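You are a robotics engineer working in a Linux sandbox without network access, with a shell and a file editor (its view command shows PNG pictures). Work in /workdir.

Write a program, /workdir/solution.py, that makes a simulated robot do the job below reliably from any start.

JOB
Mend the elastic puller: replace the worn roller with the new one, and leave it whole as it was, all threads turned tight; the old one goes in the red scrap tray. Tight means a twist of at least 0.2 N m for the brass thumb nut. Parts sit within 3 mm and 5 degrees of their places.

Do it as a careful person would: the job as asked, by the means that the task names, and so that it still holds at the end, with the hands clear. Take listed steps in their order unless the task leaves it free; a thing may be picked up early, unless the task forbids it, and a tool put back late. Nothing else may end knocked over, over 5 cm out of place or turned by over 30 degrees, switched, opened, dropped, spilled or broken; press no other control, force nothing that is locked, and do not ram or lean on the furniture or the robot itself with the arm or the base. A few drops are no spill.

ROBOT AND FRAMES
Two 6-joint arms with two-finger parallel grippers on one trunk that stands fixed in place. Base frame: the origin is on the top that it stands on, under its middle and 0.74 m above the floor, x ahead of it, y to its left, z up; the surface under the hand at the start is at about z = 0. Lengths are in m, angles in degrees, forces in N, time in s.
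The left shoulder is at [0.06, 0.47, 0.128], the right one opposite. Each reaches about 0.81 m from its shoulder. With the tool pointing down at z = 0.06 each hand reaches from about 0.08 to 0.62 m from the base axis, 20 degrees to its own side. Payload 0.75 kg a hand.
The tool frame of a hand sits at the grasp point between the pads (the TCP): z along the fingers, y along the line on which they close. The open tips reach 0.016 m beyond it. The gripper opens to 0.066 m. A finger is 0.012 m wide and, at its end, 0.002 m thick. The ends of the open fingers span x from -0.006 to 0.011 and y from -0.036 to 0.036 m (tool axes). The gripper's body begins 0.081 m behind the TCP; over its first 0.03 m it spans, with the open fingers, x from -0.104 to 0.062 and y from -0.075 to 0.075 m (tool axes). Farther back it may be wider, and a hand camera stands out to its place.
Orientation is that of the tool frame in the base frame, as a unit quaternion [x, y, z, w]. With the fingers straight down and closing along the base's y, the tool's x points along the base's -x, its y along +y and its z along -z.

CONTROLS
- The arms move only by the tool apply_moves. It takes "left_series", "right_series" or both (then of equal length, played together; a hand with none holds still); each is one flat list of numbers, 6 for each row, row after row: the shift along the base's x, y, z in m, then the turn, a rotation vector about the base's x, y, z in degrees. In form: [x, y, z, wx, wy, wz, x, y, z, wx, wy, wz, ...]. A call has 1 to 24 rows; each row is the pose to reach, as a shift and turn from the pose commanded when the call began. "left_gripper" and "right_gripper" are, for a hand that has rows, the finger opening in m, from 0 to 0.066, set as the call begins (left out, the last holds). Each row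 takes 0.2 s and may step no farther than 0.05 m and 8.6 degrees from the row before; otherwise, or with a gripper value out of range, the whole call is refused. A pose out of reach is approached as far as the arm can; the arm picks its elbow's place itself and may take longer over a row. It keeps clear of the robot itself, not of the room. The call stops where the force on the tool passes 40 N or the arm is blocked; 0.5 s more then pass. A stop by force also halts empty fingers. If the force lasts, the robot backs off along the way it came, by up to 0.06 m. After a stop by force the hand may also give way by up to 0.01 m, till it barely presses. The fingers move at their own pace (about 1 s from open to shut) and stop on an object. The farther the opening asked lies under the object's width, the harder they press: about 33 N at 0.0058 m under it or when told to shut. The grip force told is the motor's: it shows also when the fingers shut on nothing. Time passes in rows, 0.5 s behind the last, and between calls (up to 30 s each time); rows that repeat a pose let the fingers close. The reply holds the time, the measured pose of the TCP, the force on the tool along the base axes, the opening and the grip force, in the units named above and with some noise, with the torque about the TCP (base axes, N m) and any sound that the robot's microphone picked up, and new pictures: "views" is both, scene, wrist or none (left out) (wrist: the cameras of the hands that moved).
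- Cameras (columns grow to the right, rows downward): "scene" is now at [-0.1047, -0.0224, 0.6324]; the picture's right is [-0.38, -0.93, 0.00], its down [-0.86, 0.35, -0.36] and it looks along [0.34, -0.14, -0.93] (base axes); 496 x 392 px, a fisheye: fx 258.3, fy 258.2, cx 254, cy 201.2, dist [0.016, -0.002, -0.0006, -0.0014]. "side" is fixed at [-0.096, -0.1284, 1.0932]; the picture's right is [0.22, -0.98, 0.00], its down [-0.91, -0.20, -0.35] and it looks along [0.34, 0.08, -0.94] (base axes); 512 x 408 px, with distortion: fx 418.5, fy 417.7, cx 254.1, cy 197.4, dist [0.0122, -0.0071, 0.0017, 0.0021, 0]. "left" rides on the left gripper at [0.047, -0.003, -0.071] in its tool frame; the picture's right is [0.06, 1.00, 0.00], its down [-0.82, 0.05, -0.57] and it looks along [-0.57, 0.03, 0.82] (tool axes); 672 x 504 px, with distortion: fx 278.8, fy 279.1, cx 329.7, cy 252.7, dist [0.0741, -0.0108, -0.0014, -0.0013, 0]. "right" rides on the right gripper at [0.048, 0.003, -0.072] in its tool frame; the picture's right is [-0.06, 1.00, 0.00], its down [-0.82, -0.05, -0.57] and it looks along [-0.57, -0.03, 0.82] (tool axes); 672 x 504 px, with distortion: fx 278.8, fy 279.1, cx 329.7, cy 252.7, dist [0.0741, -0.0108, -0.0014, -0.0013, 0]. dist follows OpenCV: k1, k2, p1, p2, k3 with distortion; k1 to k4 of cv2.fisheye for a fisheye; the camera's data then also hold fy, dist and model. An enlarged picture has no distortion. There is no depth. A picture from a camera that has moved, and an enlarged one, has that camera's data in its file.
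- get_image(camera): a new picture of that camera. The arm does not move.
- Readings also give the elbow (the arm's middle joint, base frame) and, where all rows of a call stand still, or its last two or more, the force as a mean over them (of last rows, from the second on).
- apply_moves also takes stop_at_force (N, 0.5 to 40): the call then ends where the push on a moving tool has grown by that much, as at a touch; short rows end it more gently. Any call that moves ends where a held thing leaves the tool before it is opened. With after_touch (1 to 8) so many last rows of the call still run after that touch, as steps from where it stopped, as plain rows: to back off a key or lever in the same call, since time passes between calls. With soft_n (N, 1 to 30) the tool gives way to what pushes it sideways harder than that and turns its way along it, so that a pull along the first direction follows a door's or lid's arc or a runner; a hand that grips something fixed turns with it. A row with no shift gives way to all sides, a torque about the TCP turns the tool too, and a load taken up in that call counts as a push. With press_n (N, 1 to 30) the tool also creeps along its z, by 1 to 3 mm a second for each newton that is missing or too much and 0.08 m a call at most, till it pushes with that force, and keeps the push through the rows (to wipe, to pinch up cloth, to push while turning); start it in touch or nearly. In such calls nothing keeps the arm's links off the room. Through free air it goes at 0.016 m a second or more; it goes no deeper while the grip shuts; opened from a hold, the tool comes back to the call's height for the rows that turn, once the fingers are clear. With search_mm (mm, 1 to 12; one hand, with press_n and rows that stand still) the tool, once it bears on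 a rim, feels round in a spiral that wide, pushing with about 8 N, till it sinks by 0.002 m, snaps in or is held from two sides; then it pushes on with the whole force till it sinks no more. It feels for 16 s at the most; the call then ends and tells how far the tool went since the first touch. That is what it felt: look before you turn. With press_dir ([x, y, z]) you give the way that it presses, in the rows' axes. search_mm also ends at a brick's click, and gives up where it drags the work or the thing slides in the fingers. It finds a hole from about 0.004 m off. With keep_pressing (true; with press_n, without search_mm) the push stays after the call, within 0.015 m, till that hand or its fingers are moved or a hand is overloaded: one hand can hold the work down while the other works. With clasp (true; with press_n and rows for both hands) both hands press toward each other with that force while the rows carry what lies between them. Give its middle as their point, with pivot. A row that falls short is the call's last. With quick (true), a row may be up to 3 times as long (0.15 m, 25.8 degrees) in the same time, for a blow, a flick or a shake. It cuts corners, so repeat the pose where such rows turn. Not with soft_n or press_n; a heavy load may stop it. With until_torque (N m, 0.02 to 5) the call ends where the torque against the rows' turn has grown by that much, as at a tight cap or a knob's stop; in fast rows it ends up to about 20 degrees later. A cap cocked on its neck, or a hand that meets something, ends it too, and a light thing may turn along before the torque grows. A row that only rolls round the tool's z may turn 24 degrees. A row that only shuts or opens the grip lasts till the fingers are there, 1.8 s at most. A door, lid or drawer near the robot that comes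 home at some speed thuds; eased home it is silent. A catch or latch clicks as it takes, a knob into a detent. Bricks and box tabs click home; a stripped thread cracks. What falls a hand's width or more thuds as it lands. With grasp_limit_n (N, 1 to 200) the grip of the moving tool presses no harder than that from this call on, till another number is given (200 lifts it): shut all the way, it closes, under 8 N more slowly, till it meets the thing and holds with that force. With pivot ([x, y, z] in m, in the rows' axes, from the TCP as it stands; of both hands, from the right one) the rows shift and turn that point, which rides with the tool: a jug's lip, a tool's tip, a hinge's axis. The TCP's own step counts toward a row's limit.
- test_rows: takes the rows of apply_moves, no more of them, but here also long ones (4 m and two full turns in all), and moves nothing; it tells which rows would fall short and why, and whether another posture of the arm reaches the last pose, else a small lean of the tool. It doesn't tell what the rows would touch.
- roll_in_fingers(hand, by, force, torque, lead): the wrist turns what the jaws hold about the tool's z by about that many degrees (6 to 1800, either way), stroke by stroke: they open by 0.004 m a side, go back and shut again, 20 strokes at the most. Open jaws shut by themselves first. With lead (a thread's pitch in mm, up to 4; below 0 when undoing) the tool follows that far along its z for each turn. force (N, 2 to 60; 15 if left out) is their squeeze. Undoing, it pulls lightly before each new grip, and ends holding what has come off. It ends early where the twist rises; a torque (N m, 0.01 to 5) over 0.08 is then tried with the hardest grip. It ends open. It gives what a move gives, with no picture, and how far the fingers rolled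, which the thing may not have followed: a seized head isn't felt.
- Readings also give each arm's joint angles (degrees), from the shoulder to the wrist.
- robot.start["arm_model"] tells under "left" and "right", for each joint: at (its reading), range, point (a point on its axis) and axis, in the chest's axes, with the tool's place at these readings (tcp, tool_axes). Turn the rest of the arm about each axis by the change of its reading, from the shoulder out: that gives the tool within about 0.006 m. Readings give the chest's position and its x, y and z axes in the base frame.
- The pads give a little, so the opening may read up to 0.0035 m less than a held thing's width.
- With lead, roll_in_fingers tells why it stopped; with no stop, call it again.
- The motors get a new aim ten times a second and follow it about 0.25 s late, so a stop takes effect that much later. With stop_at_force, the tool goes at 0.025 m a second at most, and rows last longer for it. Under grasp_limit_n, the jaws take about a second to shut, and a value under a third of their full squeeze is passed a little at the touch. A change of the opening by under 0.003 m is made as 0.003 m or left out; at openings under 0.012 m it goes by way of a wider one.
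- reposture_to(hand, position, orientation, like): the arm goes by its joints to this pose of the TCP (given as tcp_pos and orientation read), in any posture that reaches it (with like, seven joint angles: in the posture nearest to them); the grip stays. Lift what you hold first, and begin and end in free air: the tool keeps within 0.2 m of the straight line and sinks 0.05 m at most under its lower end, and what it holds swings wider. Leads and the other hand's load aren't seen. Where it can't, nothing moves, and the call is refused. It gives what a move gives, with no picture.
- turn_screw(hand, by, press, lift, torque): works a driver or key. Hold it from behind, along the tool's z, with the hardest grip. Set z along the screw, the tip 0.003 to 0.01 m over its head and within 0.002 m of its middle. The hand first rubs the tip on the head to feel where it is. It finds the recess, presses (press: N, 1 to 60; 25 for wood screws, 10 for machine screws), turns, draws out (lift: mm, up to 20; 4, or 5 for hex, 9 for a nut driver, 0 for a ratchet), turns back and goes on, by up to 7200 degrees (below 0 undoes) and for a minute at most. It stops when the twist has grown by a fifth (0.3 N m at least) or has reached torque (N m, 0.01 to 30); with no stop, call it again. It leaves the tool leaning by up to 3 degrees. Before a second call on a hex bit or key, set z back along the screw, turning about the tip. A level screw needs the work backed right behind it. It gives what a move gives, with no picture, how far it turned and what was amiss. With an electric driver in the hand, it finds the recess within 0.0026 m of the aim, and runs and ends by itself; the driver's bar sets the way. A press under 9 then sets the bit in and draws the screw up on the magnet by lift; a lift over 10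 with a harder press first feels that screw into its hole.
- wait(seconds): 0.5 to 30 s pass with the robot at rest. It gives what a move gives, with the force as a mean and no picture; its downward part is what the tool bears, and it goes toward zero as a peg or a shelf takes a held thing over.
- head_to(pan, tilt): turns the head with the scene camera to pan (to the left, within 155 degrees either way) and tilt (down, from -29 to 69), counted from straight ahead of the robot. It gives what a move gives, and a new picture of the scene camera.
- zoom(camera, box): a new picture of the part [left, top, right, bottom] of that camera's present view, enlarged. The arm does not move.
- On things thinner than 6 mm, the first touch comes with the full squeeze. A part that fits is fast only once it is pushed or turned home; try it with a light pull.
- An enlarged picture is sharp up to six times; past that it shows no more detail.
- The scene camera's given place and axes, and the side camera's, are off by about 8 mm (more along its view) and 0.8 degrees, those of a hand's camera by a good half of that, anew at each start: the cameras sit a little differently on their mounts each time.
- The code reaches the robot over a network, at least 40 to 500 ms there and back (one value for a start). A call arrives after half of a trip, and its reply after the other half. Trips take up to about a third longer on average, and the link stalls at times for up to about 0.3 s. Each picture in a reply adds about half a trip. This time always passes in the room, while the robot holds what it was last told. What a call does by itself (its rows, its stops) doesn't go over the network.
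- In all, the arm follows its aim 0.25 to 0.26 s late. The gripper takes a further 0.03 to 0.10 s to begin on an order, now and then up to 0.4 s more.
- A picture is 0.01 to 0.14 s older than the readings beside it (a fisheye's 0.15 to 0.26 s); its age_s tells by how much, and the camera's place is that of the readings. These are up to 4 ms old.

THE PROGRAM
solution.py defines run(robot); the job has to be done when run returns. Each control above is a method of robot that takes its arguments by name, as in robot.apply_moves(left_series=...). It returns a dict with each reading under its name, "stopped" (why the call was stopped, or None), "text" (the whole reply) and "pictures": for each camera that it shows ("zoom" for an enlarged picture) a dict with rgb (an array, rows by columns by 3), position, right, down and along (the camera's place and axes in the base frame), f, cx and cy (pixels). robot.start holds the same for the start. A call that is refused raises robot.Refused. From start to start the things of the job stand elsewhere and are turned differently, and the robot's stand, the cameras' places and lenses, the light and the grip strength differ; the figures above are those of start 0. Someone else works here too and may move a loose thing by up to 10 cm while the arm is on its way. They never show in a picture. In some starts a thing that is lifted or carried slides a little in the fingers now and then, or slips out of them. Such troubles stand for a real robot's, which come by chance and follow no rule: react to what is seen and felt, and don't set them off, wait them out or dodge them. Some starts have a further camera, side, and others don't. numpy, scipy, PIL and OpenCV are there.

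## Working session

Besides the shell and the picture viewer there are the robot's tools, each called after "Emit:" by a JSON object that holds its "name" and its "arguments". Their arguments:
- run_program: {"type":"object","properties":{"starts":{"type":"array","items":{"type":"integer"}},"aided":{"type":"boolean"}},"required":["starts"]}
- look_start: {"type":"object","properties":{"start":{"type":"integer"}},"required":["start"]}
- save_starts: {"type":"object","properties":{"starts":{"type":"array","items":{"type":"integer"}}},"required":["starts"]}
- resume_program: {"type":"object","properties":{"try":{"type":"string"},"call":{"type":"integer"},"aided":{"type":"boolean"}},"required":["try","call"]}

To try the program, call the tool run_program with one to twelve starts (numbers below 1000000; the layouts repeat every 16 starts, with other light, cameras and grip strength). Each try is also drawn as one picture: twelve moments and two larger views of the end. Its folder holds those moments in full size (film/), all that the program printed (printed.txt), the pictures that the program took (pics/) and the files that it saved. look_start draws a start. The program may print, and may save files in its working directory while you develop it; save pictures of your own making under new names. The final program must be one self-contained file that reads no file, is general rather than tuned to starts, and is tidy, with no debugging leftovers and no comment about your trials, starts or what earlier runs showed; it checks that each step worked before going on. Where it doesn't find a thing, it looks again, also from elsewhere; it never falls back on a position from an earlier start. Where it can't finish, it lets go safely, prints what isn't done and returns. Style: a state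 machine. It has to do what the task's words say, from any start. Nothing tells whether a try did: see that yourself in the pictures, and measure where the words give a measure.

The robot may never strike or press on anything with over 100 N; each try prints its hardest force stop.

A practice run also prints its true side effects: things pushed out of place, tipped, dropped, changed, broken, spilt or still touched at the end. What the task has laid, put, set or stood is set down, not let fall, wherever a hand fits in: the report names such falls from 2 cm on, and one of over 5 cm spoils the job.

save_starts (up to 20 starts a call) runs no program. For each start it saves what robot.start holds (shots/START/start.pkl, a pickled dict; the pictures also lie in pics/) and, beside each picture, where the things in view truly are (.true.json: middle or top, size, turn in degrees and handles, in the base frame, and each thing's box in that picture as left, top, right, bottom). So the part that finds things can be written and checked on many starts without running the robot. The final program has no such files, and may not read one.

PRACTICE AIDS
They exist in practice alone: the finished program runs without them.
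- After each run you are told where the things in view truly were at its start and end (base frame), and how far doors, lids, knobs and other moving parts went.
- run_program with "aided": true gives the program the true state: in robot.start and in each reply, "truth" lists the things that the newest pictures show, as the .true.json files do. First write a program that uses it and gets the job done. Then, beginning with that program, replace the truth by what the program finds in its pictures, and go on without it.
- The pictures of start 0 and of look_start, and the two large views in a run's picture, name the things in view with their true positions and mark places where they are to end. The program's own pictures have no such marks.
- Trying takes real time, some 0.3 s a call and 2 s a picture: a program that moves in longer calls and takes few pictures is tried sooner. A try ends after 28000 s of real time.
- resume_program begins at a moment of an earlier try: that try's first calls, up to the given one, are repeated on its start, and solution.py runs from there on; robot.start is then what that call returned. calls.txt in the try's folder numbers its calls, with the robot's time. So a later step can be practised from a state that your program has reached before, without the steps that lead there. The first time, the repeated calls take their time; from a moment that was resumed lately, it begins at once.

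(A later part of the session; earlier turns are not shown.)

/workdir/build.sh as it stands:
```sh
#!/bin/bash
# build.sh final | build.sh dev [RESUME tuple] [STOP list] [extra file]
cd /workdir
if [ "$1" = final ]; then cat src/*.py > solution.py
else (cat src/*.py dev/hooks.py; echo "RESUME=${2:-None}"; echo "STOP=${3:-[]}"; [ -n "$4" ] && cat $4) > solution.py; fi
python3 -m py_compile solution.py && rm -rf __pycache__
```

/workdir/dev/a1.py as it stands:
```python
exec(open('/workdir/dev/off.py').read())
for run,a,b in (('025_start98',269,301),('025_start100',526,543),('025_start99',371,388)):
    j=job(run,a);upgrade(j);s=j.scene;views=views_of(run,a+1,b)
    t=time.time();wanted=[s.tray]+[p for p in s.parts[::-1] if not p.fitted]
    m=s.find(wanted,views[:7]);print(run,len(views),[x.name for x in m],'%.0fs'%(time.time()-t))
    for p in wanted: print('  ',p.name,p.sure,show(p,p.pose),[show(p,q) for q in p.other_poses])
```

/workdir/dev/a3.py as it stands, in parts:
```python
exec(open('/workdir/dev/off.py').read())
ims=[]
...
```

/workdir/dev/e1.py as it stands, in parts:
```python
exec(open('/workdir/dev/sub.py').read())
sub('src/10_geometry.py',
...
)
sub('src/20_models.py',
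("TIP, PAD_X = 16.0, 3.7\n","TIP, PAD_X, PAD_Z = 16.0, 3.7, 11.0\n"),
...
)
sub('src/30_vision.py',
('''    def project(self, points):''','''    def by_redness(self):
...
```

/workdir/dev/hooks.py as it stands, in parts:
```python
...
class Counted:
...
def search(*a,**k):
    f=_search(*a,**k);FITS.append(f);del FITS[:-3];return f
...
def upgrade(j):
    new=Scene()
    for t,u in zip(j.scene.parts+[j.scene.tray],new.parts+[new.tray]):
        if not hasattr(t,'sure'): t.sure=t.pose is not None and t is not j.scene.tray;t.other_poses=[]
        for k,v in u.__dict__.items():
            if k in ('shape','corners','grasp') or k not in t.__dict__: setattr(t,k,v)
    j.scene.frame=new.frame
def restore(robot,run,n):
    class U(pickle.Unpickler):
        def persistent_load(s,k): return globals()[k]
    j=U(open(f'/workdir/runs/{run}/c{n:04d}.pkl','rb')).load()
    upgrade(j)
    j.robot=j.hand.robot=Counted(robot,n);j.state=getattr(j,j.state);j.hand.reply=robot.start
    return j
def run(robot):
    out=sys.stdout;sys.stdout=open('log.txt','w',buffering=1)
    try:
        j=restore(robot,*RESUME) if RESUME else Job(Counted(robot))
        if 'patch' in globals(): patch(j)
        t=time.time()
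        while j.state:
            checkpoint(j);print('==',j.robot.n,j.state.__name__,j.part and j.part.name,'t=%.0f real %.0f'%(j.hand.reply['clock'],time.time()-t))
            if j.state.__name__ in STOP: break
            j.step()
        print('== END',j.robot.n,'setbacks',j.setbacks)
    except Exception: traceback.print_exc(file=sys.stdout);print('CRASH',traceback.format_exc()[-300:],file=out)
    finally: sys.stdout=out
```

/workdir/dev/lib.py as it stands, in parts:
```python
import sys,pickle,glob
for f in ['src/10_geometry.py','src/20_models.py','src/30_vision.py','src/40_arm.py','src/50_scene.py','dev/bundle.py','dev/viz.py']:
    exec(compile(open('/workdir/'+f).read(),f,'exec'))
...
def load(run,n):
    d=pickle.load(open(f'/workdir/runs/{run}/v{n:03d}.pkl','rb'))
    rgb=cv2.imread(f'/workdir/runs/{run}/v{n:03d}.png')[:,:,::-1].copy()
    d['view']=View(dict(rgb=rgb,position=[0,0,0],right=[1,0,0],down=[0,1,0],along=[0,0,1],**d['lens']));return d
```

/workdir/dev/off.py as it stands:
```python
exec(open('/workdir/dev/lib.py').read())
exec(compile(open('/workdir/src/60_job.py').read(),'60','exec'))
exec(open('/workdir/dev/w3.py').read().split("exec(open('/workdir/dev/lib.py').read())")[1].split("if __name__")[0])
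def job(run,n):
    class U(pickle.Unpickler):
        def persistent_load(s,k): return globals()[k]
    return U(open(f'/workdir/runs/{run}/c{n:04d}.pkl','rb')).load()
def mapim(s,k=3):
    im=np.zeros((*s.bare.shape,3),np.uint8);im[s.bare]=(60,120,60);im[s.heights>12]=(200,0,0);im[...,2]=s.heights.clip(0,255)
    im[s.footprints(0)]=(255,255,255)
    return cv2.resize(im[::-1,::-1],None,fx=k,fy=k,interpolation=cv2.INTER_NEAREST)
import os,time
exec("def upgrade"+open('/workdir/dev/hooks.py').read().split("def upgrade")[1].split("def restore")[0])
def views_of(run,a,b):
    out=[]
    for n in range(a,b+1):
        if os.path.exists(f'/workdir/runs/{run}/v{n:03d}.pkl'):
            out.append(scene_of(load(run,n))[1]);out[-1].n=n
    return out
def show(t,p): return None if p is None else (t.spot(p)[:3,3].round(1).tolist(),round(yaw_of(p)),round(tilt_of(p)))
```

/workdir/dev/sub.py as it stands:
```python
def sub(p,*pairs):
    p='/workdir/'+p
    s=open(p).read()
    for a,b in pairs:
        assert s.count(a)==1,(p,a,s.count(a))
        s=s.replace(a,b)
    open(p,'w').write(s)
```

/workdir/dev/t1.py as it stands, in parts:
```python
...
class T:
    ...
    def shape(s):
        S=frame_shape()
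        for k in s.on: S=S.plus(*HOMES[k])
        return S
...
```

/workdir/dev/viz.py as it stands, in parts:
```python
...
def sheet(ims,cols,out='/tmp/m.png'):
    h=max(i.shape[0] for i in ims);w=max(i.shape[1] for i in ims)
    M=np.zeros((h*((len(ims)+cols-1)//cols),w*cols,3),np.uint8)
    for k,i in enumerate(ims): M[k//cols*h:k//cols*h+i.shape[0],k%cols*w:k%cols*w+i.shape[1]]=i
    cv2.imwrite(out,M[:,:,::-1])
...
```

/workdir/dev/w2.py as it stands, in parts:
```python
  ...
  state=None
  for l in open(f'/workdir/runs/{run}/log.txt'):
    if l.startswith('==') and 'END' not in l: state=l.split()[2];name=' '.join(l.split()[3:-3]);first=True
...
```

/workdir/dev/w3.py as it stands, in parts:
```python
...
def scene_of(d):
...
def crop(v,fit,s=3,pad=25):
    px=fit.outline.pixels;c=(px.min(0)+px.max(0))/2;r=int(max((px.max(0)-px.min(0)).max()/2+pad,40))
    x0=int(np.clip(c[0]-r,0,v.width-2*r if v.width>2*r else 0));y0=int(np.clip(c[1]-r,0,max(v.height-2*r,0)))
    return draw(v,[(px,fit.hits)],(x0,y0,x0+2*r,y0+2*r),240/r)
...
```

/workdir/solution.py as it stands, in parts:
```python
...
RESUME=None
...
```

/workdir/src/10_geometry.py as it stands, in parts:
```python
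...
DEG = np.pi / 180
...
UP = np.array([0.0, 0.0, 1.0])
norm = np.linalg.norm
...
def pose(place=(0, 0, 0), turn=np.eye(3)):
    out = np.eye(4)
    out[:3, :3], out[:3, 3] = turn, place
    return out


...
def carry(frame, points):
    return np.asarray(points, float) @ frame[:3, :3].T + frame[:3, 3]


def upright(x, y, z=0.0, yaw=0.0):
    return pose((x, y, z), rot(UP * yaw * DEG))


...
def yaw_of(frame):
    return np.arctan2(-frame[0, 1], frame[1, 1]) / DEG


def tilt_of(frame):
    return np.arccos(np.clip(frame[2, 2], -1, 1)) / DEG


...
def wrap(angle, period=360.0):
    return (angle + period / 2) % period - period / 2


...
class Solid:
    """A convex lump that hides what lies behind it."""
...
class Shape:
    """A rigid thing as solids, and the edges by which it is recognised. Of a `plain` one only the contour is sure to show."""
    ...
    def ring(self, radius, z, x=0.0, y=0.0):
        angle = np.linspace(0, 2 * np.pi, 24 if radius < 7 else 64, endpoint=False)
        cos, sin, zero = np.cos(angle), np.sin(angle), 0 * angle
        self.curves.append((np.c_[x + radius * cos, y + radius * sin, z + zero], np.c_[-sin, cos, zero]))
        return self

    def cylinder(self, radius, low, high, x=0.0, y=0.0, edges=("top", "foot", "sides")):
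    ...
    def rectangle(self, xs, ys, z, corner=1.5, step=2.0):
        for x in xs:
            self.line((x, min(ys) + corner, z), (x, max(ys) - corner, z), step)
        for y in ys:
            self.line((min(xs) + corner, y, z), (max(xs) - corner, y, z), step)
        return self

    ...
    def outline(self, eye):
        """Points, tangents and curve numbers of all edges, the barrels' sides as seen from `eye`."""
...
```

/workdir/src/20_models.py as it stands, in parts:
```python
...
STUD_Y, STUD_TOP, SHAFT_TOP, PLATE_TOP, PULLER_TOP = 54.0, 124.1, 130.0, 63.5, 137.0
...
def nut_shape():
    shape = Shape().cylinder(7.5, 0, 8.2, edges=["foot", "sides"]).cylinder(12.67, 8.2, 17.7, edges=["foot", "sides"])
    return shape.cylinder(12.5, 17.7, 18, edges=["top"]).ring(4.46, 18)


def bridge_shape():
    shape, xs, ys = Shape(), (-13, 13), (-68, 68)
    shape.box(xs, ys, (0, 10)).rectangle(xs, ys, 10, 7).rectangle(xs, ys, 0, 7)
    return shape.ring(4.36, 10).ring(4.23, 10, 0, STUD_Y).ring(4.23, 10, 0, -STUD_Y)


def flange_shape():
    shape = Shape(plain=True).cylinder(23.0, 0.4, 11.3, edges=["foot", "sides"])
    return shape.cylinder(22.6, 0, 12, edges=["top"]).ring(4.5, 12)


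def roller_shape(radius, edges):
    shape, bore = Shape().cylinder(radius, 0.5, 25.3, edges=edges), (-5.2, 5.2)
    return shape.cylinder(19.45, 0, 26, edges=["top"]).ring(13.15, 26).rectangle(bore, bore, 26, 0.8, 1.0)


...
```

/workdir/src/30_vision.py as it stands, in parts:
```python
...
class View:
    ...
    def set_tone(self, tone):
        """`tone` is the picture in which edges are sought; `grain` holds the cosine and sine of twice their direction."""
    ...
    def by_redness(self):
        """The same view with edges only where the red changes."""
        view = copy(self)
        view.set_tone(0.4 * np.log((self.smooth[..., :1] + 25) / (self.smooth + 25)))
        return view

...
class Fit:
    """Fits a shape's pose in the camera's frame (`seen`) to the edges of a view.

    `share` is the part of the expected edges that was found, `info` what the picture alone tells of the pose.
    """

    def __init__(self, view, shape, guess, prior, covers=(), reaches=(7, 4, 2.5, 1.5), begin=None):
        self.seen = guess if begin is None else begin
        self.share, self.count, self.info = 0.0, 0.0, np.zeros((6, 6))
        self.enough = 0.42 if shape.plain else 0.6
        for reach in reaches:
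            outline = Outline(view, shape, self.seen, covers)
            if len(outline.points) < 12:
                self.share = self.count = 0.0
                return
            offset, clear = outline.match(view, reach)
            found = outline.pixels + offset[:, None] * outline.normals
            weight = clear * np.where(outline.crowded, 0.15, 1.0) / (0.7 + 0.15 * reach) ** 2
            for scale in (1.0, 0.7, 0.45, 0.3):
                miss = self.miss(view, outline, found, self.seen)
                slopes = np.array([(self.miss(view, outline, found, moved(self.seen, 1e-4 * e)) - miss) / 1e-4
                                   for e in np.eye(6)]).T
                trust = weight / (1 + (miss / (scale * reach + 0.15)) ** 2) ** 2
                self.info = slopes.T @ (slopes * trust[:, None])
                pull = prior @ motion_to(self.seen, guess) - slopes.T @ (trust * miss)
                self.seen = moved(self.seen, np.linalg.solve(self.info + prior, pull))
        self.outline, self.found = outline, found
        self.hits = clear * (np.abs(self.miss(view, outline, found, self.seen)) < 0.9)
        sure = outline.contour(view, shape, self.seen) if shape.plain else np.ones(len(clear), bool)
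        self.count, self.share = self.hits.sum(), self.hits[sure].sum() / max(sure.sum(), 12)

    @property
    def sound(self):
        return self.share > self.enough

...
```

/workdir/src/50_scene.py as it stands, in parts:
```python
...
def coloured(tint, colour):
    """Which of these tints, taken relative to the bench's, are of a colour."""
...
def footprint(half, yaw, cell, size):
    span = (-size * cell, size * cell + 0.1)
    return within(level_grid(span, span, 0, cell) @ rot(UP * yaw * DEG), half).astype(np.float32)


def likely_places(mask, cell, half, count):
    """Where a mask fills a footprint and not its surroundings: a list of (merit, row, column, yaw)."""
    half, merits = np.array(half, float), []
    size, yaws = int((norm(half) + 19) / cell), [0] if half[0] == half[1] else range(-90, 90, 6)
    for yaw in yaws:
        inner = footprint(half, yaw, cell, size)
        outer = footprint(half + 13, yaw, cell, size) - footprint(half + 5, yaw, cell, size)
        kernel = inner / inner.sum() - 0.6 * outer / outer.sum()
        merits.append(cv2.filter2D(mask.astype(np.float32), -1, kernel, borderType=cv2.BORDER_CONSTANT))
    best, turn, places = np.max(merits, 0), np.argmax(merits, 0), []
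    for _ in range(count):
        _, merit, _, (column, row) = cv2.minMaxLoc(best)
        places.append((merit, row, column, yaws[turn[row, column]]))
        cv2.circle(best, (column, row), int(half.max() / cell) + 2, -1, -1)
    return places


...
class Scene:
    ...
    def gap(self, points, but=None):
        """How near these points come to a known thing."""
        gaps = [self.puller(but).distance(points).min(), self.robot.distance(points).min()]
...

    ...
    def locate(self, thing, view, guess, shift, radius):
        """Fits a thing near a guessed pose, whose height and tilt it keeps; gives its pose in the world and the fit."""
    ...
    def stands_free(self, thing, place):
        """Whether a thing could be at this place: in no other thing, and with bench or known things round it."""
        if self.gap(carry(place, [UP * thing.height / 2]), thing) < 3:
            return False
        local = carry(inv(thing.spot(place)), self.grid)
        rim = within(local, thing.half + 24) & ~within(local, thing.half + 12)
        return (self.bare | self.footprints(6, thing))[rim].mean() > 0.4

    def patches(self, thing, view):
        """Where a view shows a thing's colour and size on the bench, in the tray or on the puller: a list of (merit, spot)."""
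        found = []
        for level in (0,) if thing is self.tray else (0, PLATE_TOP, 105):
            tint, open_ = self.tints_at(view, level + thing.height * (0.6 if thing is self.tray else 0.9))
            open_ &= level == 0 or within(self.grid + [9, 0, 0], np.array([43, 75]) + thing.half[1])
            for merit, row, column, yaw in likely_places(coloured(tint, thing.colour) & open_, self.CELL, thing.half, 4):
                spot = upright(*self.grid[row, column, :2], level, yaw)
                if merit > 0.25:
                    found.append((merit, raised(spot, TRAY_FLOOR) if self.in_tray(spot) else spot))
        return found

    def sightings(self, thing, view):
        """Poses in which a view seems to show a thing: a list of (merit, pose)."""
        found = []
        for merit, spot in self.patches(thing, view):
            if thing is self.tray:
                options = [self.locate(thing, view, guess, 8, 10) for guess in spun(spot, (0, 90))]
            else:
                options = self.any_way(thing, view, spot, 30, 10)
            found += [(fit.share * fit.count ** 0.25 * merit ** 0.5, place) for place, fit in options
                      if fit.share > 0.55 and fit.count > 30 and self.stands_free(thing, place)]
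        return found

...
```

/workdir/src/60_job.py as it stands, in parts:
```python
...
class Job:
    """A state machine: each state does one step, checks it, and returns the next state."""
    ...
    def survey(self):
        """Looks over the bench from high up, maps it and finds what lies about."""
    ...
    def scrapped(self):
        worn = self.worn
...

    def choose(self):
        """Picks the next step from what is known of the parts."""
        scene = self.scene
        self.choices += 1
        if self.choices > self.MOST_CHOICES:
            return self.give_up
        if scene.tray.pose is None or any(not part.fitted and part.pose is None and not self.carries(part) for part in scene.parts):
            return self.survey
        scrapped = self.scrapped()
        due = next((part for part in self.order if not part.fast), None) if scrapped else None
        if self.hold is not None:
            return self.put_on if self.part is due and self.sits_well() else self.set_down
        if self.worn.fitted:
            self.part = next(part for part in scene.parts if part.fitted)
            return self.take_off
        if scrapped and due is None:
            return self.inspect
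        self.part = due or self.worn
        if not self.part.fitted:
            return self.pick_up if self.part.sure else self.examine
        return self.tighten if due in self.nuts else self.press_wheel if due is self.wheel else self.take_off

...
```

View /tmp/m.png

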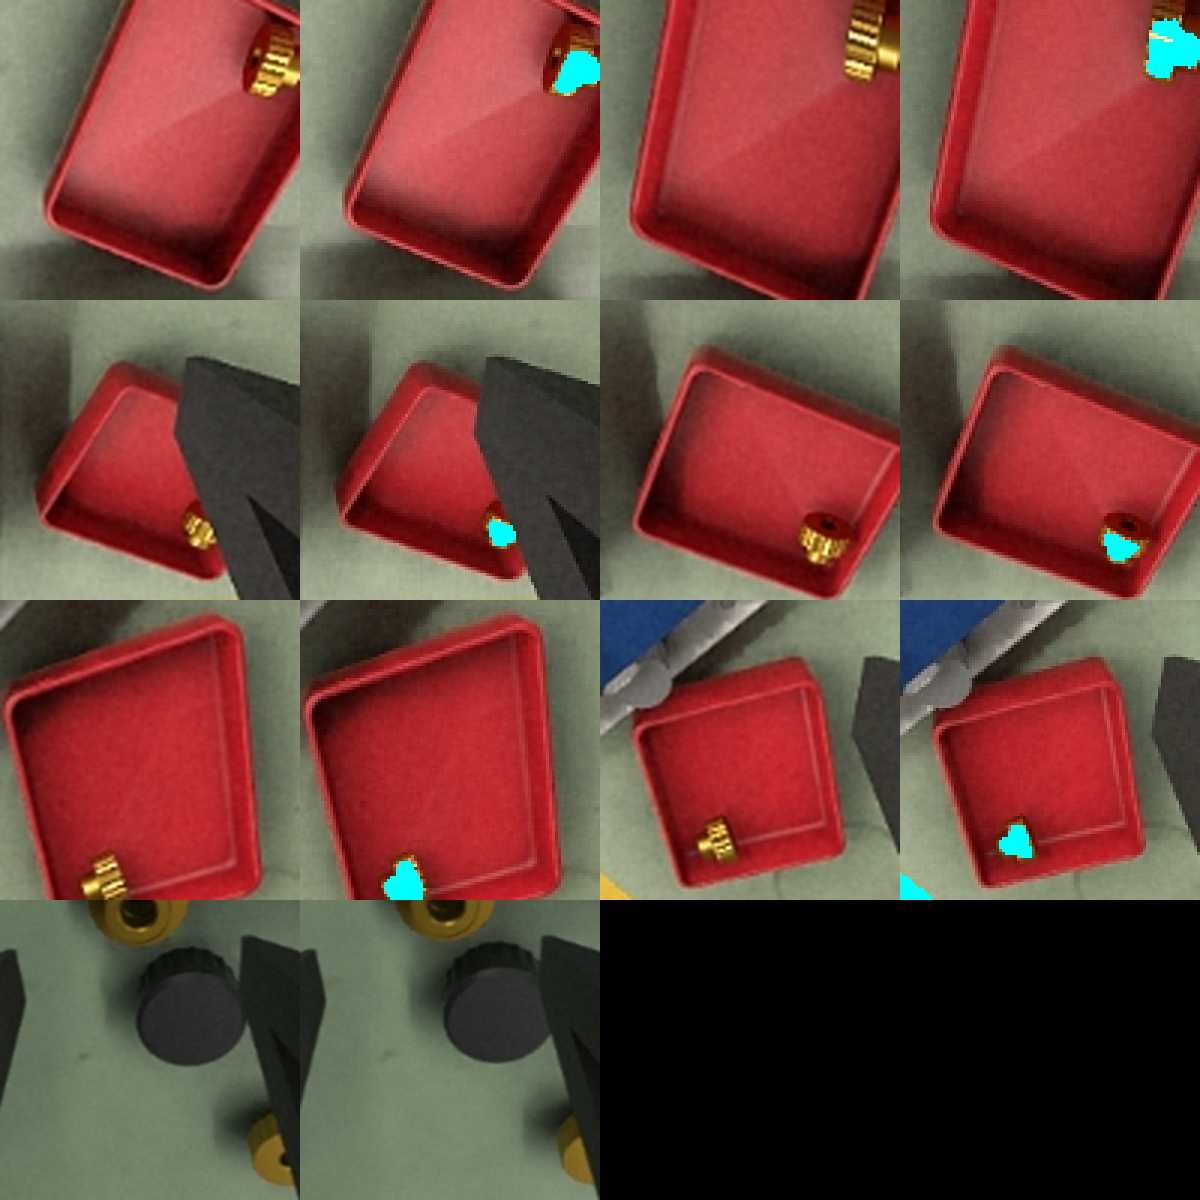

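```bash
cd /workdir; python3 - <<'EOF'
exec(open('/workdir/dev/sub.py').read())
sub('src/20_models.py',
('edges=["top"]).ring(4.46, 18)','edges=["top"]).ring(4.46, 18).ring(4.46, 0)'),
('''    return shape.ring(4.36, 10).ring(4.23, 10, 0, STUD_Y).ring(4.23, 10, 0, -STUD_Y)''',
'''    for z in (0, 10):
        shape.ring(4.36, z).ring(4.23, z, 0, STUD_Y).ring(4.23, z, 0, -STUD_Y)
    return shape'''),
('edges=["top"]).ring(4.5, 12)','edges=["top"]).ring(4.5, 12).ring(4.5, 0)'),
('''    return shape.cylinder(19.45, 0, 26, edges=["top"]).ring(13.15, 26).rectangle(bore, bore, 26, 0.8, 1.0)''',
'''    for z in (0, 26):
        shape.ring(13.15, z).rectangle(bore, bore, z, 0.8, 1.0)
    return shape.cylinder(19.45, 0, 26, edges=["top"])'''),
)
sub('src/30_vision.py',
('''    `share` is the part of the expected edges that was found, `info` what the picture alone tells of the pose.
''','''    `share` is the part of the expected edges that was found, `all_round` that part in the direction where it is least,
    and `info` what the picture alone tells of the pose.
'''),
("self.share, self.count, self.info = 0.0, 0.0, np.zeros((6, 6))","self.share, self.all_round, self.count, self.info = 0.0, 0.0, 0.0, np.zeros((6, 6))"),
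('''                self.share = self.count = 0.0
''',''),
('''max(sure.sum(), 12)
''','''max(sure.sum(), 12)
        angles = np.arange(0, 180, 30) * DEG
        facing = (outline.normals[sure] @ [np.cos(angles), np.sin(angles)]) ** 6
        self.all_round = (self.hits[sure] @ facing / (facing.sum(0) + 1)).min()
'''),
)
sub('src/50_scene.py',
('''def likely_places(mask''','''def stripes(mask, cell):
    """What of a mask belongs to stripes and fields that are longer than any round part."""
    lines = (footprint(np.array([cell / 2, 38]), yaw, cell, 13).astype(np.uint8) for yaw in range(0, 180, 10))
    return np.max([cv2.morphologyEx(mask.astype(np.uint8), cv2.MORPH_OPEN, line) for line in lines], 0)


def likely_places(mask'''),
('''            for merit, row, column, yaw in likely_places(coloured(tint, thing.colour) & open_, self.CELL, thing.half, 4):
                spot = upright(*self.grid[row, column, :2], level, yaw)
''','''            mask = coloured(tint, thing.colour) & open_
            if thing.period != 180:
                mask = mask - 0.7 * stripes(mask, self.CELL)
            for merit, row, column, yaw in likely_places(mask, self.CELL, thing.half, 4):
                spot = upright(*self.grid[row, column, :2], level, yaw)
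'''),
("[(fit.share * fit.count ** 0.25 * merit ** 0.5, place) for place, fit in options","[((fit.share + fit.all_round) * fit.count ** 0.25 * merit ** 0.5, place) for place, fit in options"),
("        if self.gap(carry(place, [UP * thing.height / 2]), thing) < 3:","        if thing is not self.tray and self.gap(carry(place, [UP * thing.height / 2]), thing) < 3:"),
)
EOF
python3 dev/a1.py
```

```text
025_start98 14 [] 33s
   scrap tray False ([-143.7, 21.8, 0.0], -27, 0) []
   new roller True ([68.5, 55.0, 0.0], 66, 0) []
   left thumb nut False ([-169.7, 59.6, -0.3], -105, 91) [([30.7, 20.5, 115.0], 94, 46), ([22.3, 52.9, 55.1], 8, 86), ([-35.9, 14.8, 94.0], 162, 103)]
   right thumb nut True ([-23.3, -136.6, 0.0], 45, 0) []
   hand wheel True ([-95.3, -101.0, 0.0], 166, 0) []
025_start100 7 [] 29s
   scrap tray False ([73.4, -87.2, 0.0], 89, 0) []
   worn roller True ([75.0, -90.2, 4.0], -1, 0) []
   left thumb nut True ([-60.5, -150.2, 0.0], 105, 0) []
   right thumb nut False ([-105.6, -62.9, -5.0], 2, 20) [([31.5, 12.7, 112.3], 94, 43), ([-34.4, 67.6, 56.3], -80, 132), ([-287.0, 132.9, -0.1], 95, 66)]
   hand wheel True ([-91.4, -97.0, 0.0], 0, 0) []
025_start99 7 [] 15s
   scrap tray False ([30.7, -195.9, 0.0], 67, 0) []
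   new roller False ([-55.8, -5.7, 1.8], -117, 2) [([64.4, 250.2, 0.7], 0, 65), ([52.0, 197.5, -0.9], 176, 107)]
   worn roller True ([34.1, -194.7, 4.0], -7, 0) []
   flange True ([-107.3, 90.6, 0.0], -15, 0) []
   bridge True ([-155.9, -89.2, 0.0], 0, 0) []
   left thumb nut True ([-71.7, -138.0, 0.0], 105, 0) []
   right thumb nut True ([-144.8, 29.5, 0.0], 151, 0) []
   hand wheel True ([-96.8, -77.5, 0.0], 90, 0) []
```

```bash
cd /workdir; cat > dev/a4.py <<'EOF'
exec(open('/workdir/dev/off.py').read())
import re
ims=[]
for run in sorted(glob.glob('/workdir/runs/025_*'))+['/workdir/runs/022_start21']:
    run=run.split('/')[-1];log=open(f'/workdir/runs/{run}/log.txt').read()
    m=re.search(r'== (\d+) survey.*?== (\d+) choose',log,re.S);a,b=int(m[1]),int(m[2])
    j=job(run,b);upgrade(j);s=j.scene;old=s.tray.pose;s.tray.pose=None
    views=views_of(run,a+1,b);r=sorted((e for v in views for e in s.sightings(s.tray,v)),key=lambda e:-e[0])
    print(run,'old',show(s.tray,old)[:2],'|',[('%.1f'%m,*show(s.tray,p)[0][:2],round(wrap(yaw_of(p),180))) for m,p in r[:5]])
    s.tray.pose=r[0][1]
    for n in re.findall(r'look (\d+) [^\n]*\n(?:  held[^\n]*\n)?  locate scrap',log)[:3]:
        _,v,_=scene_of(load(run,int(n)));p,f=s.locate(s.tray,v,s.tray.pose,5,15);print('    ',n,'%.2f'%f.share,show(s.tray,p)[:2])
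        if len(ims)<12 and len(ims)<=int(sorted(glob.glob('/workdir/runs/025_*')+['/workdir/runs/'+run]).index('/workdir/runs/'+run)): ims.append(cv2.resize(crop(v,f,pad=10),(400,400)))
sheet(ims,4)
EOF
python3 dev/a4.py
```

```text
025_start100 old ([69.4, -96.7, 0.0], -1) | [('4.2', 73.3, -87.6, 89), ('3.7', 72.2, -87.6, 89), ('3.7', 62.8, -97.0, -1), ('3.5', 73.2, -90.7, 89), ('3.1', 73.4, -89.6, 89)]
     370 0.82 ([75.9, -89.1, 0.0], 89)
     372 0.91 ([75.6, -89.1, 0.0], 89)
025_start102 old ([-103.6, -99.7, 0.0], -89) | [('4.3', -105.0, -101.9, -90), ('4.0', -105.7, -99.8, -89), ('3.5', -103.9, -99.7, -89), ('2.3', -94.3, -94.0, 1)]
     335 0.92 ([-99.2, -100.1, 0.0], -89)
     337 0.77 ([-100.8, -99.7, 0.0], -89)
     763 0.84 ([-104.0, -100.0, 0.0], -90)
025_start103 old ([-154.5, -80.1, 0.0], 77) | [('4.2', -155.6, -81.2, 76), ('3.5', -161.9, -69.1, -14), ('2.7', -156.4, -79.6, 77), ('1.5', -155.2, -78.8, 76)]
     351 0.93 ([-154.3, -79.6, 0.0], 77)
     353 1.00 ([-153.7, -79.3, 0.0], 77)
     769 0.89 ([-154.7, -77.4, 0.0], 77)
025_start106 old ([-179.2, -14.2, 0.0], 83) | [('5.1', -179.2, -13.1, 83), ('4.8', -177.9, -14.2, 83), ('3.4', -190.3, -22.3, -7), ('2.0', -176.7, -13.2, 82)]
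     366 0.82 ([-177.8, -14.1, 0.0], 83)
     368 1.00 ([-177.5, -13.7, 0.0], 83)
     828 1.00 ([-177.5, -13.6, 0.0], 83)
025_start107 old ([-167.7, -38.9, 0.0], 87) | [('4.3', -165.4, -38.9, 87)]
     321 0.95 ([-166.4, -39.1, 0.0], 87)
     323 1.00 ([-163.2, -39.4, 0.0], 87)
     699 1.00 ([-166.2, -39.4, 0.0], 87)
025_start108 old ([-126.9, -45.6, 0.0], -20) | [('2.9', -128.5, -44.5, -20), ('0.9', -120.3, -56.1, 70), ('0.9', -126.0, -43.8, -20)]
     347 0.89 ([-127.9, -46.1, 0.0], -20)
     349 0.97 ([-127.3, -45.9, 0.0], -20)
     780 0.81 ([-127.5, -46.4, 0.0], -20)
025_start109 old ([-186.4, -99.9, 0.0], 31) | [('4.8', -180.0, -87.7, -59), ('3.9', -181.5, -84.9, -59), ('2.8', -168.2, -88.2, 31), ('2.4', -183.9, -101.1, 31), ('1.8', -178.0, -92.1, -59)]
     318 0.95 ([-179.8, -88.3, 0.0], -59)
     343 1.00 ([-179.6, -88.0, 0.0], -59)
     345 1.00 ([-179.4, -87.9, 0.0], -59)
025_start110 old ([-168.8, -91.7, 0.0], 19) | [('6.0', -167.3, -92.6, 18), ('4.1', -166.4, -94.5, 18), ('3.3', -165.7, -90.9, 19), ('3.3', -159.4, -78.9, -72), ('1.2', -166.7, -94.1, 17)]
     372 0.98 ([-166.7, -92.9, 0.0], 18)
     374 0.99 ([-166.2, -92.3, 0.0], 18)
     865 0.86 ([-167.2, -92.7, 0.0], 18)
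025_start111 old ([-132.1, -83.0, 0.0], -78) | [('4.1', -134.1, -83.0, -77), ('3.9', -135.9, -79.9, -77), ('3.4', -132.6, -78.3, -78), ('3.0', -140.1, -90.4, 12), ('2.6', -123.6, -84.6, 13)]
     328 0.72 ([-133.1, -80.1, 0.0], -77)
     330 0.93 ([-132.2, -78.0, 0.0], -77)
     780 0.66 ([-133.0, -79.8, 0.0], -77)
025_start96 old ([-137.8, -93.2, 0.0], 58) | [('4.8', -140.7, -80.1, -31), ('4.1', -140.9, -81.6, -32), ('2.1', -139.8, -79.5, -32)]
     343 0.93 ([-134.6, -83.8, 0.0], -31)
     368 0.96 ([-137.7, -82.0, 0.0], -31)
     393 0.99 ([-140.2, -80.4, 0.0], -32)
025_start98 old ([-135.0, 8.8, 0.0], -31) | [('4.3', -135.6, 9.5, -31), ('4.1', -134.9, 6.1, -31), ('3.1', -137.0, 10.1, -31), ('2.6', -136.9, 7.0, -31), ('2.4', -133.7, 9.2, -32)]
025_start99 old ([31.2, -196.6, 0.0], 67) | [('4.2', 30.8, -196.3, 67), ('3.5', 30.6, -196.5, 67), ('3.3', 32.7, -197.4, 68), ('2.8', 39.3, -201.7, -23), ('2.8', 45.5, -192.3, -23)]
     351 0.97 ([35.6, -196.3, 0.0], 67)
     353 0.94 ([32.8, -194.8, 0.0], 67)
022_start21 old ([-169.8, -50.6, 0.0], 108) | [('6.0', -181.3, -44.1, 18), ('4.2', -169.6, -50.5, -72), ('4.1', -181.7, -44.2, 18), ('3.4', -180.9, -46.1, 18), ('2.1', -179.2, -42.9, 18)]
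     334 1.00 ([-180.4, -44.1, 0.0], 18)
     357 0.95 ([-180.6, -44.1, 0.0], 18)
     359 1.00 ([-180.4, -43.9, 0.0], 18)
```

View /tmp/m.png

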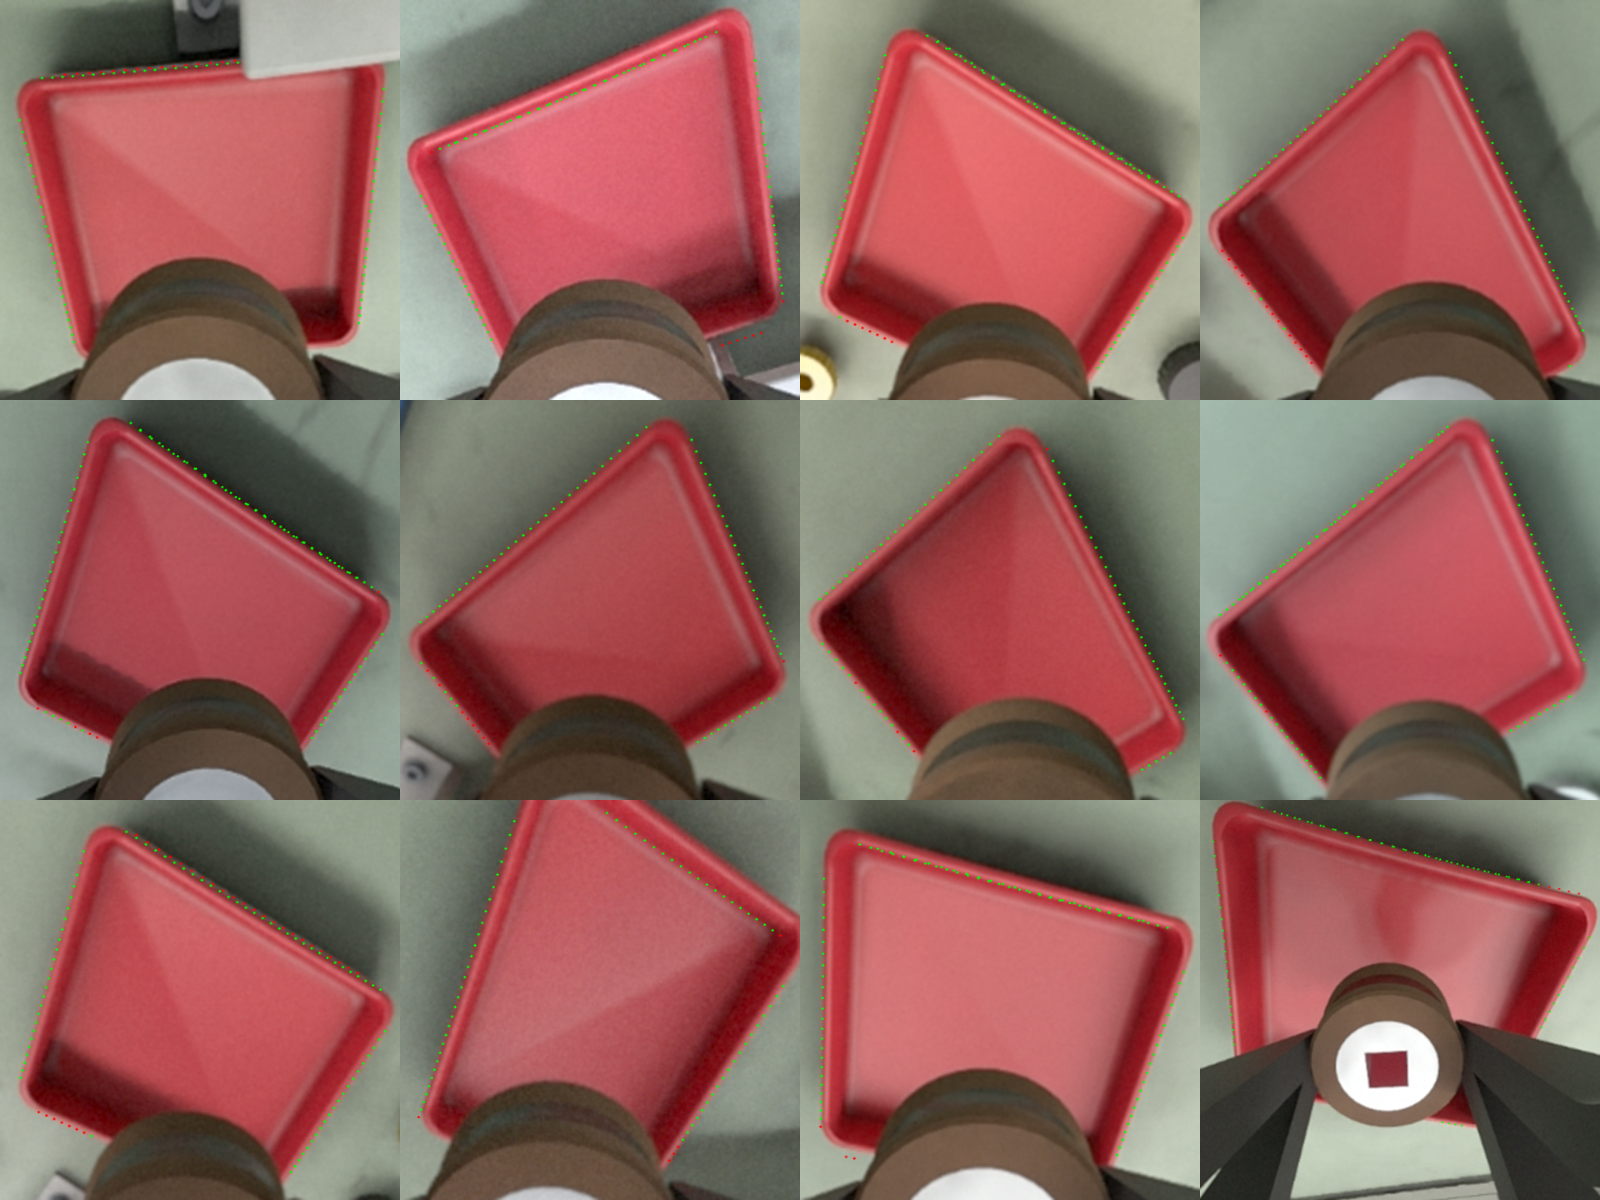

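```bash
cd /workdir; python3 - <<'EOF'
exec(open('/workdir/dev/sub.py').read())
sub('src/30_vision.py',
("""        view.set_tone(0.4 * np.log((self.smooth[..., :1] + 25) / (self.smooth + 25)))
""","""        redness = np.log((self.smooth[..., :1] + 10) / (self.smooth[..., 1:].mean(2, keepdims=True) + 10))
        view.set_tone(0.5 * redness.clip(0.1, 0.55).repeat(3, 2))
"""))
EOF
cat > dev/a5.py <<'EOF'
exec(open('/workdir/dev/off.py').read())
import re
data=[]
for run in sorted(glob.glob('/workdir/runs/025_*')):
    run=run.split('/')[-1];log=open(f'/workdir/runs/{run}/log.txt').read()
    m=re.search(r'== (\d+) survey.*?== (\d+) choose',log,re.S);a,b=int(m[1]),int(m[2])
    j=job(run,b);upgrade(j);s=j.scene;s.tray.pose=None
    views=views_of(run,a+1,b);r=sorted(((*e,v) for v in views for e in s.sightings(s.tray,v)),key=lambda e:-e[0])
    print(run,[('%.1f'%m,*show(s.tray,p)[0][:2],round(wrap(yaw_of(p),180))) for m,p,v in r[:4]])
    s.tray.pose=r[0][1];vs=[e[2] for e in r[:2]]
    for n in re.findall(r'look (\d+) [^\n]*\n(?:  held[^\n]*\n)?  locate scrap',log)[:3]: vs.append(scene_of(load(run,int(n)))[1])
    data.append((s,vs))
for rx,ry,fx,fy,h in ((54.7,45,54.7,45,30),(54,44.2,54,44.2,30),(54.5,44.5,53,43,30),(54.5,44.5,52,42,30),(54.5,44.5,53,43,29),(54,44,52.5,42.5,29),(55,45,53,43,28)):
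    tot=[];dev=[]
    for s,vs in data:
        sh=Shape(plain=True);sh.solids.append(Solid([(a*x,b*y,z) for a in(-1,1) for b in(-1,1) for x,y,z in((rx,ry,h),(fx,fy,0))]))
        sh.rectangle((-rx,rx),(-ry,ry),h,8,3).rectangle((-fx,fx),(-fy,fy),0,8,4);s.tray.shape=sh
        o=[s.locate(s.tray,v,s.tray.pose,5,15) for v in vs];tot+=[f.share for p,f in o];P=np.array([p[:2,3] for p,f in o]);dev+=list(norm(P-np.median(P,0),axis=1))
    print(rx,ry,fx,fy,h,'share %.3f min %.2f dev %.2f max %.1f'%(np.mean(tot),min(tot),np.mean(dev),max(dev)))
EOF
python3 dev/a5.py
```

```text
025_start100 [('4.8', 75.5, -89.3, 89), ('4.8', 77.7, -89.7, 89), ('4.2', 75.6, -88.3, 89), ('4.0', 75.1, -89.3, 89)]
025_start102 [('5.9', -103.9, -99.8, -89), ('4.7', -104.2, -99.9, -89), ('3.2', -104.0, -100.0, 89), ('1.3', -104.3, -108.3, -90)]
025_start103 [('4.2', -153.4, -79.6, 77), ('3.6', -155.8, -78.2, 76), ('1.5', -155.6, -77.9, 76)]
025_start106 [('5.2', -178.3, -12.6, 83), ('5.2', -178.0, -12.5, 83), ('3.4', -188.1, -23.3, -7), ('3.3', -177.8, -13.5, 83)]
025_start107 [('5.5', -166.8, -38.4, 87), ('4.3', -165.2, -38.8, 87)]
025_start108 [('5.1', -127.2, -46.0, -20), ('4.1', -127.4, -46.3, -20), ('2.6', -125.3, -45.9, -20), ('2.4', -126.1, -46.6, -20)]
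025_start109 [('4.8', -181.2, -86.7, -59), ('4.3', -179.3, -87.9, -59), ('3.1', -181.1, -87.8, -59), ('2.6', -168.3, -89.8, 31)]
025_start110 [('6.3', -166.6, -92.7, 18), ('3.9', -166.6, -93.4, 18), ('3.6', -165.0, -92.3, 18), ('3.3', -158.8, -80.0, -72)]
025_start111 [('5.2', -132.0, -80.2, -78), ('4.4', -132.2, -79.1, -79), ('3.2', -135.4, -79.7, -77), ('3.0', -139.3, -91.9, 12)]
025_start96 [('4.5', -140.2, -79.6, -31), ('3.5', -140.4, -80.1, -32), ('2.4', -138.3, -80.6, -32)]
025_start98 [('3.1', -136.0, 10.2, -30), ('2.8', -133.5, 8.7, -30), ('2.7', -136.2, 10.8, -31), ('2.7', -134.0, 7.9, -31)]
025_start99 [('5.3', 33.6, -195.1, 67), ('4.8', 33.0, -195.4, 67), ('4.4', 33.4, -195.1, 68), ('3.7', 32.8, -195.3, 67)]
54.7 45 54.7 45 30 share 0.919 min 0.65 dev 0.56 max 2.2
54 44.2 54 44.2 30 share 0.768 min 0.47 dev 1.03 max 3.4
54.5 44.5 53 43 30 share 0.807 min 0.37 dev 0.80 max 3.2
54.5 44.5 52 42 30 share 0.786 min 0.31 dev 1.00 max 13.9
54.5 44.5 53 43 29 share 0.757 min 0.37 dev 0.96 max 4.1
54 44 52.5 42.5 29 share 0.666 min 0.27 dev 1.95 max 12.8
55 45 53 43 28 share 0.807 min 0.31 dev 0.86 max 12.8
```

```bash
cd /workdir; python3 - <<'EOF'
exec(open('/workdir/dev/sub.py').read())
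sub('dev/hooks.py',("        j=restore(robot,*RESUME) if RESUME else Job(Counted(robot))\n",
"""        mine=RESUME if not isinstance(RESUME,list) else next(r for r in RESUME if r[0].split('_')[1]==os.getcwd().split('_')[-1])
        j=restore(robot,*mine) if mine else Job(Counted(robot))
"""))
EOF
./build.sh dev "[('025_start100',526),('025_start99',371),('025_start98',269)]" "['put_on','give_up']"
```

```text
(no output)
```

Emit:
{"name": "resume_program", "arguments": {"try": "025_start98", "call": 269}}

```text
start 98: the program ran to its end; ended at 752 s after 113 calls; force stops 0; side effects: ep roller is still touched; picture: runs/026_start98/film.png
truly, at the start (base frame, m): new roller middle [0.414, -0.105, 0.013], turned -99.0 degrees; side flange middle [0.345, -0.16, 0.098], turned -90.0 degrees; bearing bridge middle [0.345, -0.16, 0.111], turned -90.0 degrees; brass thumb nut middle [0.345, -0.106, 0.125], turned -90.0 degrees; brass thumb nut middle [0.345, -0.214, 0.125], turned -90.0 degrees; hand wheel middle [0.345, -0.16, 0.128], turned -90.0 degrees; worn roller middle [0.345, -0.16, 0.079], turned -90.0 degrees; red scrap tray top [0.21, -0.151, 0.004], turned 149.0 degrees; cartridge heater middle [0.286, 0.375, 0.03], turned -90.0 degrees; cartridge heater middle [0.322, 0.375, 0.03], turned -90.0 degrees; cartridge heater middle [0.358, 0.375, 0.03], turned -90.0 degrees; scrap tray middle [0.21, -0.151, 0.015], turned 149.0 degrees; elastic puller leaflet middle [0.599, -0.325, 0.133], turned -94.0 degrees; blue-tipped underwire middle [0.304, 0.833, 0.062], turned -50.0 degrees; cup die leaflet middle [0.604, 0.235, 0.133], turned -90.0 degrees
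truly, at the end (base frame, m): new roller middle [0.413, -0.105, 0.054], turned -99.0 degrees; side flange middle [0.19, -0.238, 0.006], turned -90.0 degrees; bearing bridge middle [0.322, -0.357, 0.005], turned -180.0 degrees; brass thumb nut middle [0.179, -0.102, 0.016], turned -18.0 degrees; brass thumb nut middle [0.322, -0.296, 0.009], turned -113.0 degrees; hand wheel middle [0.25, -0.261, 0.009], turned 75.0 degrees; worn roller middle [0.203, -0.135, 0.017], turned 0.0 degrees; red scrap tray top [0.203, -0.137, 0.004], turned 153.0 degrees; steel thumb nut middle [0.335, 0.05, 0.012], turned -90.0 degrees; insulating plate middle [0.41, 0.075, 0.011], turned -90.0 degrees; steel thumb nut middle [0.28, 0.05, 0.012], turned -90.0 degrees; scrap tray middle [0.203, -0.137, 0.015], turned 153.0 degrees; ceramic spacer middle [0.335, 0.11, 0.014], turned -90.0 degrees; ceramic spacer middle [0.28, 0.11, 0.014], turned -90.0 degrees; elastic puller leaflet middle [0.599, -0.325, 0.133], turned -94.0 degrees; cartridge heater middle [0.286, 0.375, 0.03], turned -90.0 degrees
```

```bash
cd /workdir; python3 - <<'EOF'
exec(open('/workdir/dev/sub.py').read())
sub('src/60_job.py',
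('''        if self.worn.fitted:
            self.part = next(part for part in scene.parts if part.fitted)
''','''        for part in scene.parts:
            if not part.fitted and self.is_astray(part):
                self.part = part
                return self.pick_up if part.sure else self.examine
        if self.worn.fitted:
            self.part = next(part for part in scene.parts if part.fitted)
'''),
('''        if scrapped and due is None:
            return self.inspect
        self.part = due or self.worn
        if not self.part.fitted:
            return self.pick_up if self.part.sure else self.examine
''','''        if due is None:
            return self.inspect
        self.part = due
        if not due.fitted:
            return self.pick_up
'''),
('''        scrapped = self.scrapped()
        due = next((part for part in self.order if not part.fast), None) if scrapped else None
''','''        due = next((part for part in self.order if not part.fast), None) if self.scrapped() else None
'''),
('''    def choose(self):
''','''    def is_astray(self, part):
        """Whether a loose part is anywhere but in the tray, if it is the worn roller, or else upright on the bench."""
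        if part is self.worn:
            return not self.scrapped()
        return not part.sure or tilt_of(part.pose) > 1 or part.pose[2, 3] > 1

    def choose(self):
'''))
EOF
./build.sh dev "[('025_start100',526),('025_start99',371),('025_start98',269)]" "['put_on','give_up','take_off']"
```

```text
(no output)
```

Emit:
{"name": "resume_program", "arguments": {"try": "025_start98", "call": 269}}

```text
start 98: the program ran to its end; ended at 804 s after 110 calls; force stops 0; side effects: none; picture: runs/027_start98/film.png
truly, at the start (base frame, m): new roller middle [0.414, -0.105, 0.013], turned -99.0 degrees; side flange middle [0.345, -0.16, 0.098], turned -90.0 degrees; bearing bridge middle [0.345, -0.16, 0.111], turned -90.0 degrees; brass thumb nut middle [0.345, -0.106, 0.125], turned -90.0 degrees; brass thumb nut middle [0.345, -0.214, 0.125], turned -90.0 degrees; hand wheel middle [0.345, -0.16, 0.128], turned -90.0 degrees; worn roller middle [0.345, -0.16, 0.079], turned -90.0 degrees; red scrap tray top [0.21, -0.151, 0.004], turned 149.0 degrees; cartridge heater middle [0.286, 0.375, 0.03], turned -90.0 degrees; cartridge heater middle [0.322, 0.375, 0.03], turned -90.0 degrees; cartridge heater middle [0.358, 0.375, 0.03], turned -90.0 degrees; scrap tray middle [0.21, -0.151, 0.015], turned 149.0 degrees; elastic puller leaflet middle [0.599, -0.325, 0.133], turned -94.0 degrees; blue-tipped underwire middle [0.304, 0.833, 0.062], turned -50.0 degrees; cup die leaflet middle [0.604, 0.235, 0.133], turned -90.0 degrees
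truly, at the end (base frame, m): side flange middle [0.345, -0.16, 0.098], turned -90.0 degrees; bearing bridge middle [0.345, -0.16, 0.111], turned -90.0 degrees; brass thumb nut middle [0.199, -0.237, 0.009], turned -66.0 degrees; brass thumb nut middle [0.322, -0.296, 0.009], turned -113.0 degrees; hand wheel middle [0.25, -0.261, 0.009], turned 75.0 degrees; worn roller middle [0.345, -0.16, 0.079], turned -90.0 degrees; red scrap tray top [0.203, -0.136, 0.004], turned 153.0 degrees; scrap tray middle [0.203, -0.136, 0.015], turned 153.0 degrees; steel thumb nut middle [0.28, 0.05, 0.012], turned -90.0 degrees; cartridge heater middle [0.286, 0.375, 0.03], turned -90.0 degrees; cartridge heater middle [0.322, 0.375, 0.03], turned -90.0 degrees; cartridge heater middle [0.358, 0.375, 0.03], turned -90.0 degrees; steel thumb nut middle [0.335, 0.05, 0.012], turned -90.0 degrees; ceramic spacer middle [0.28, 0.11, 0.014], turned -90.0 degrees; ceramic spacer middle [0.335, 0.11, 0.014], turned -90.0 degrees; insulating plate middle [0.41, 0.075, 0.011], turned -90.0 degrees
```

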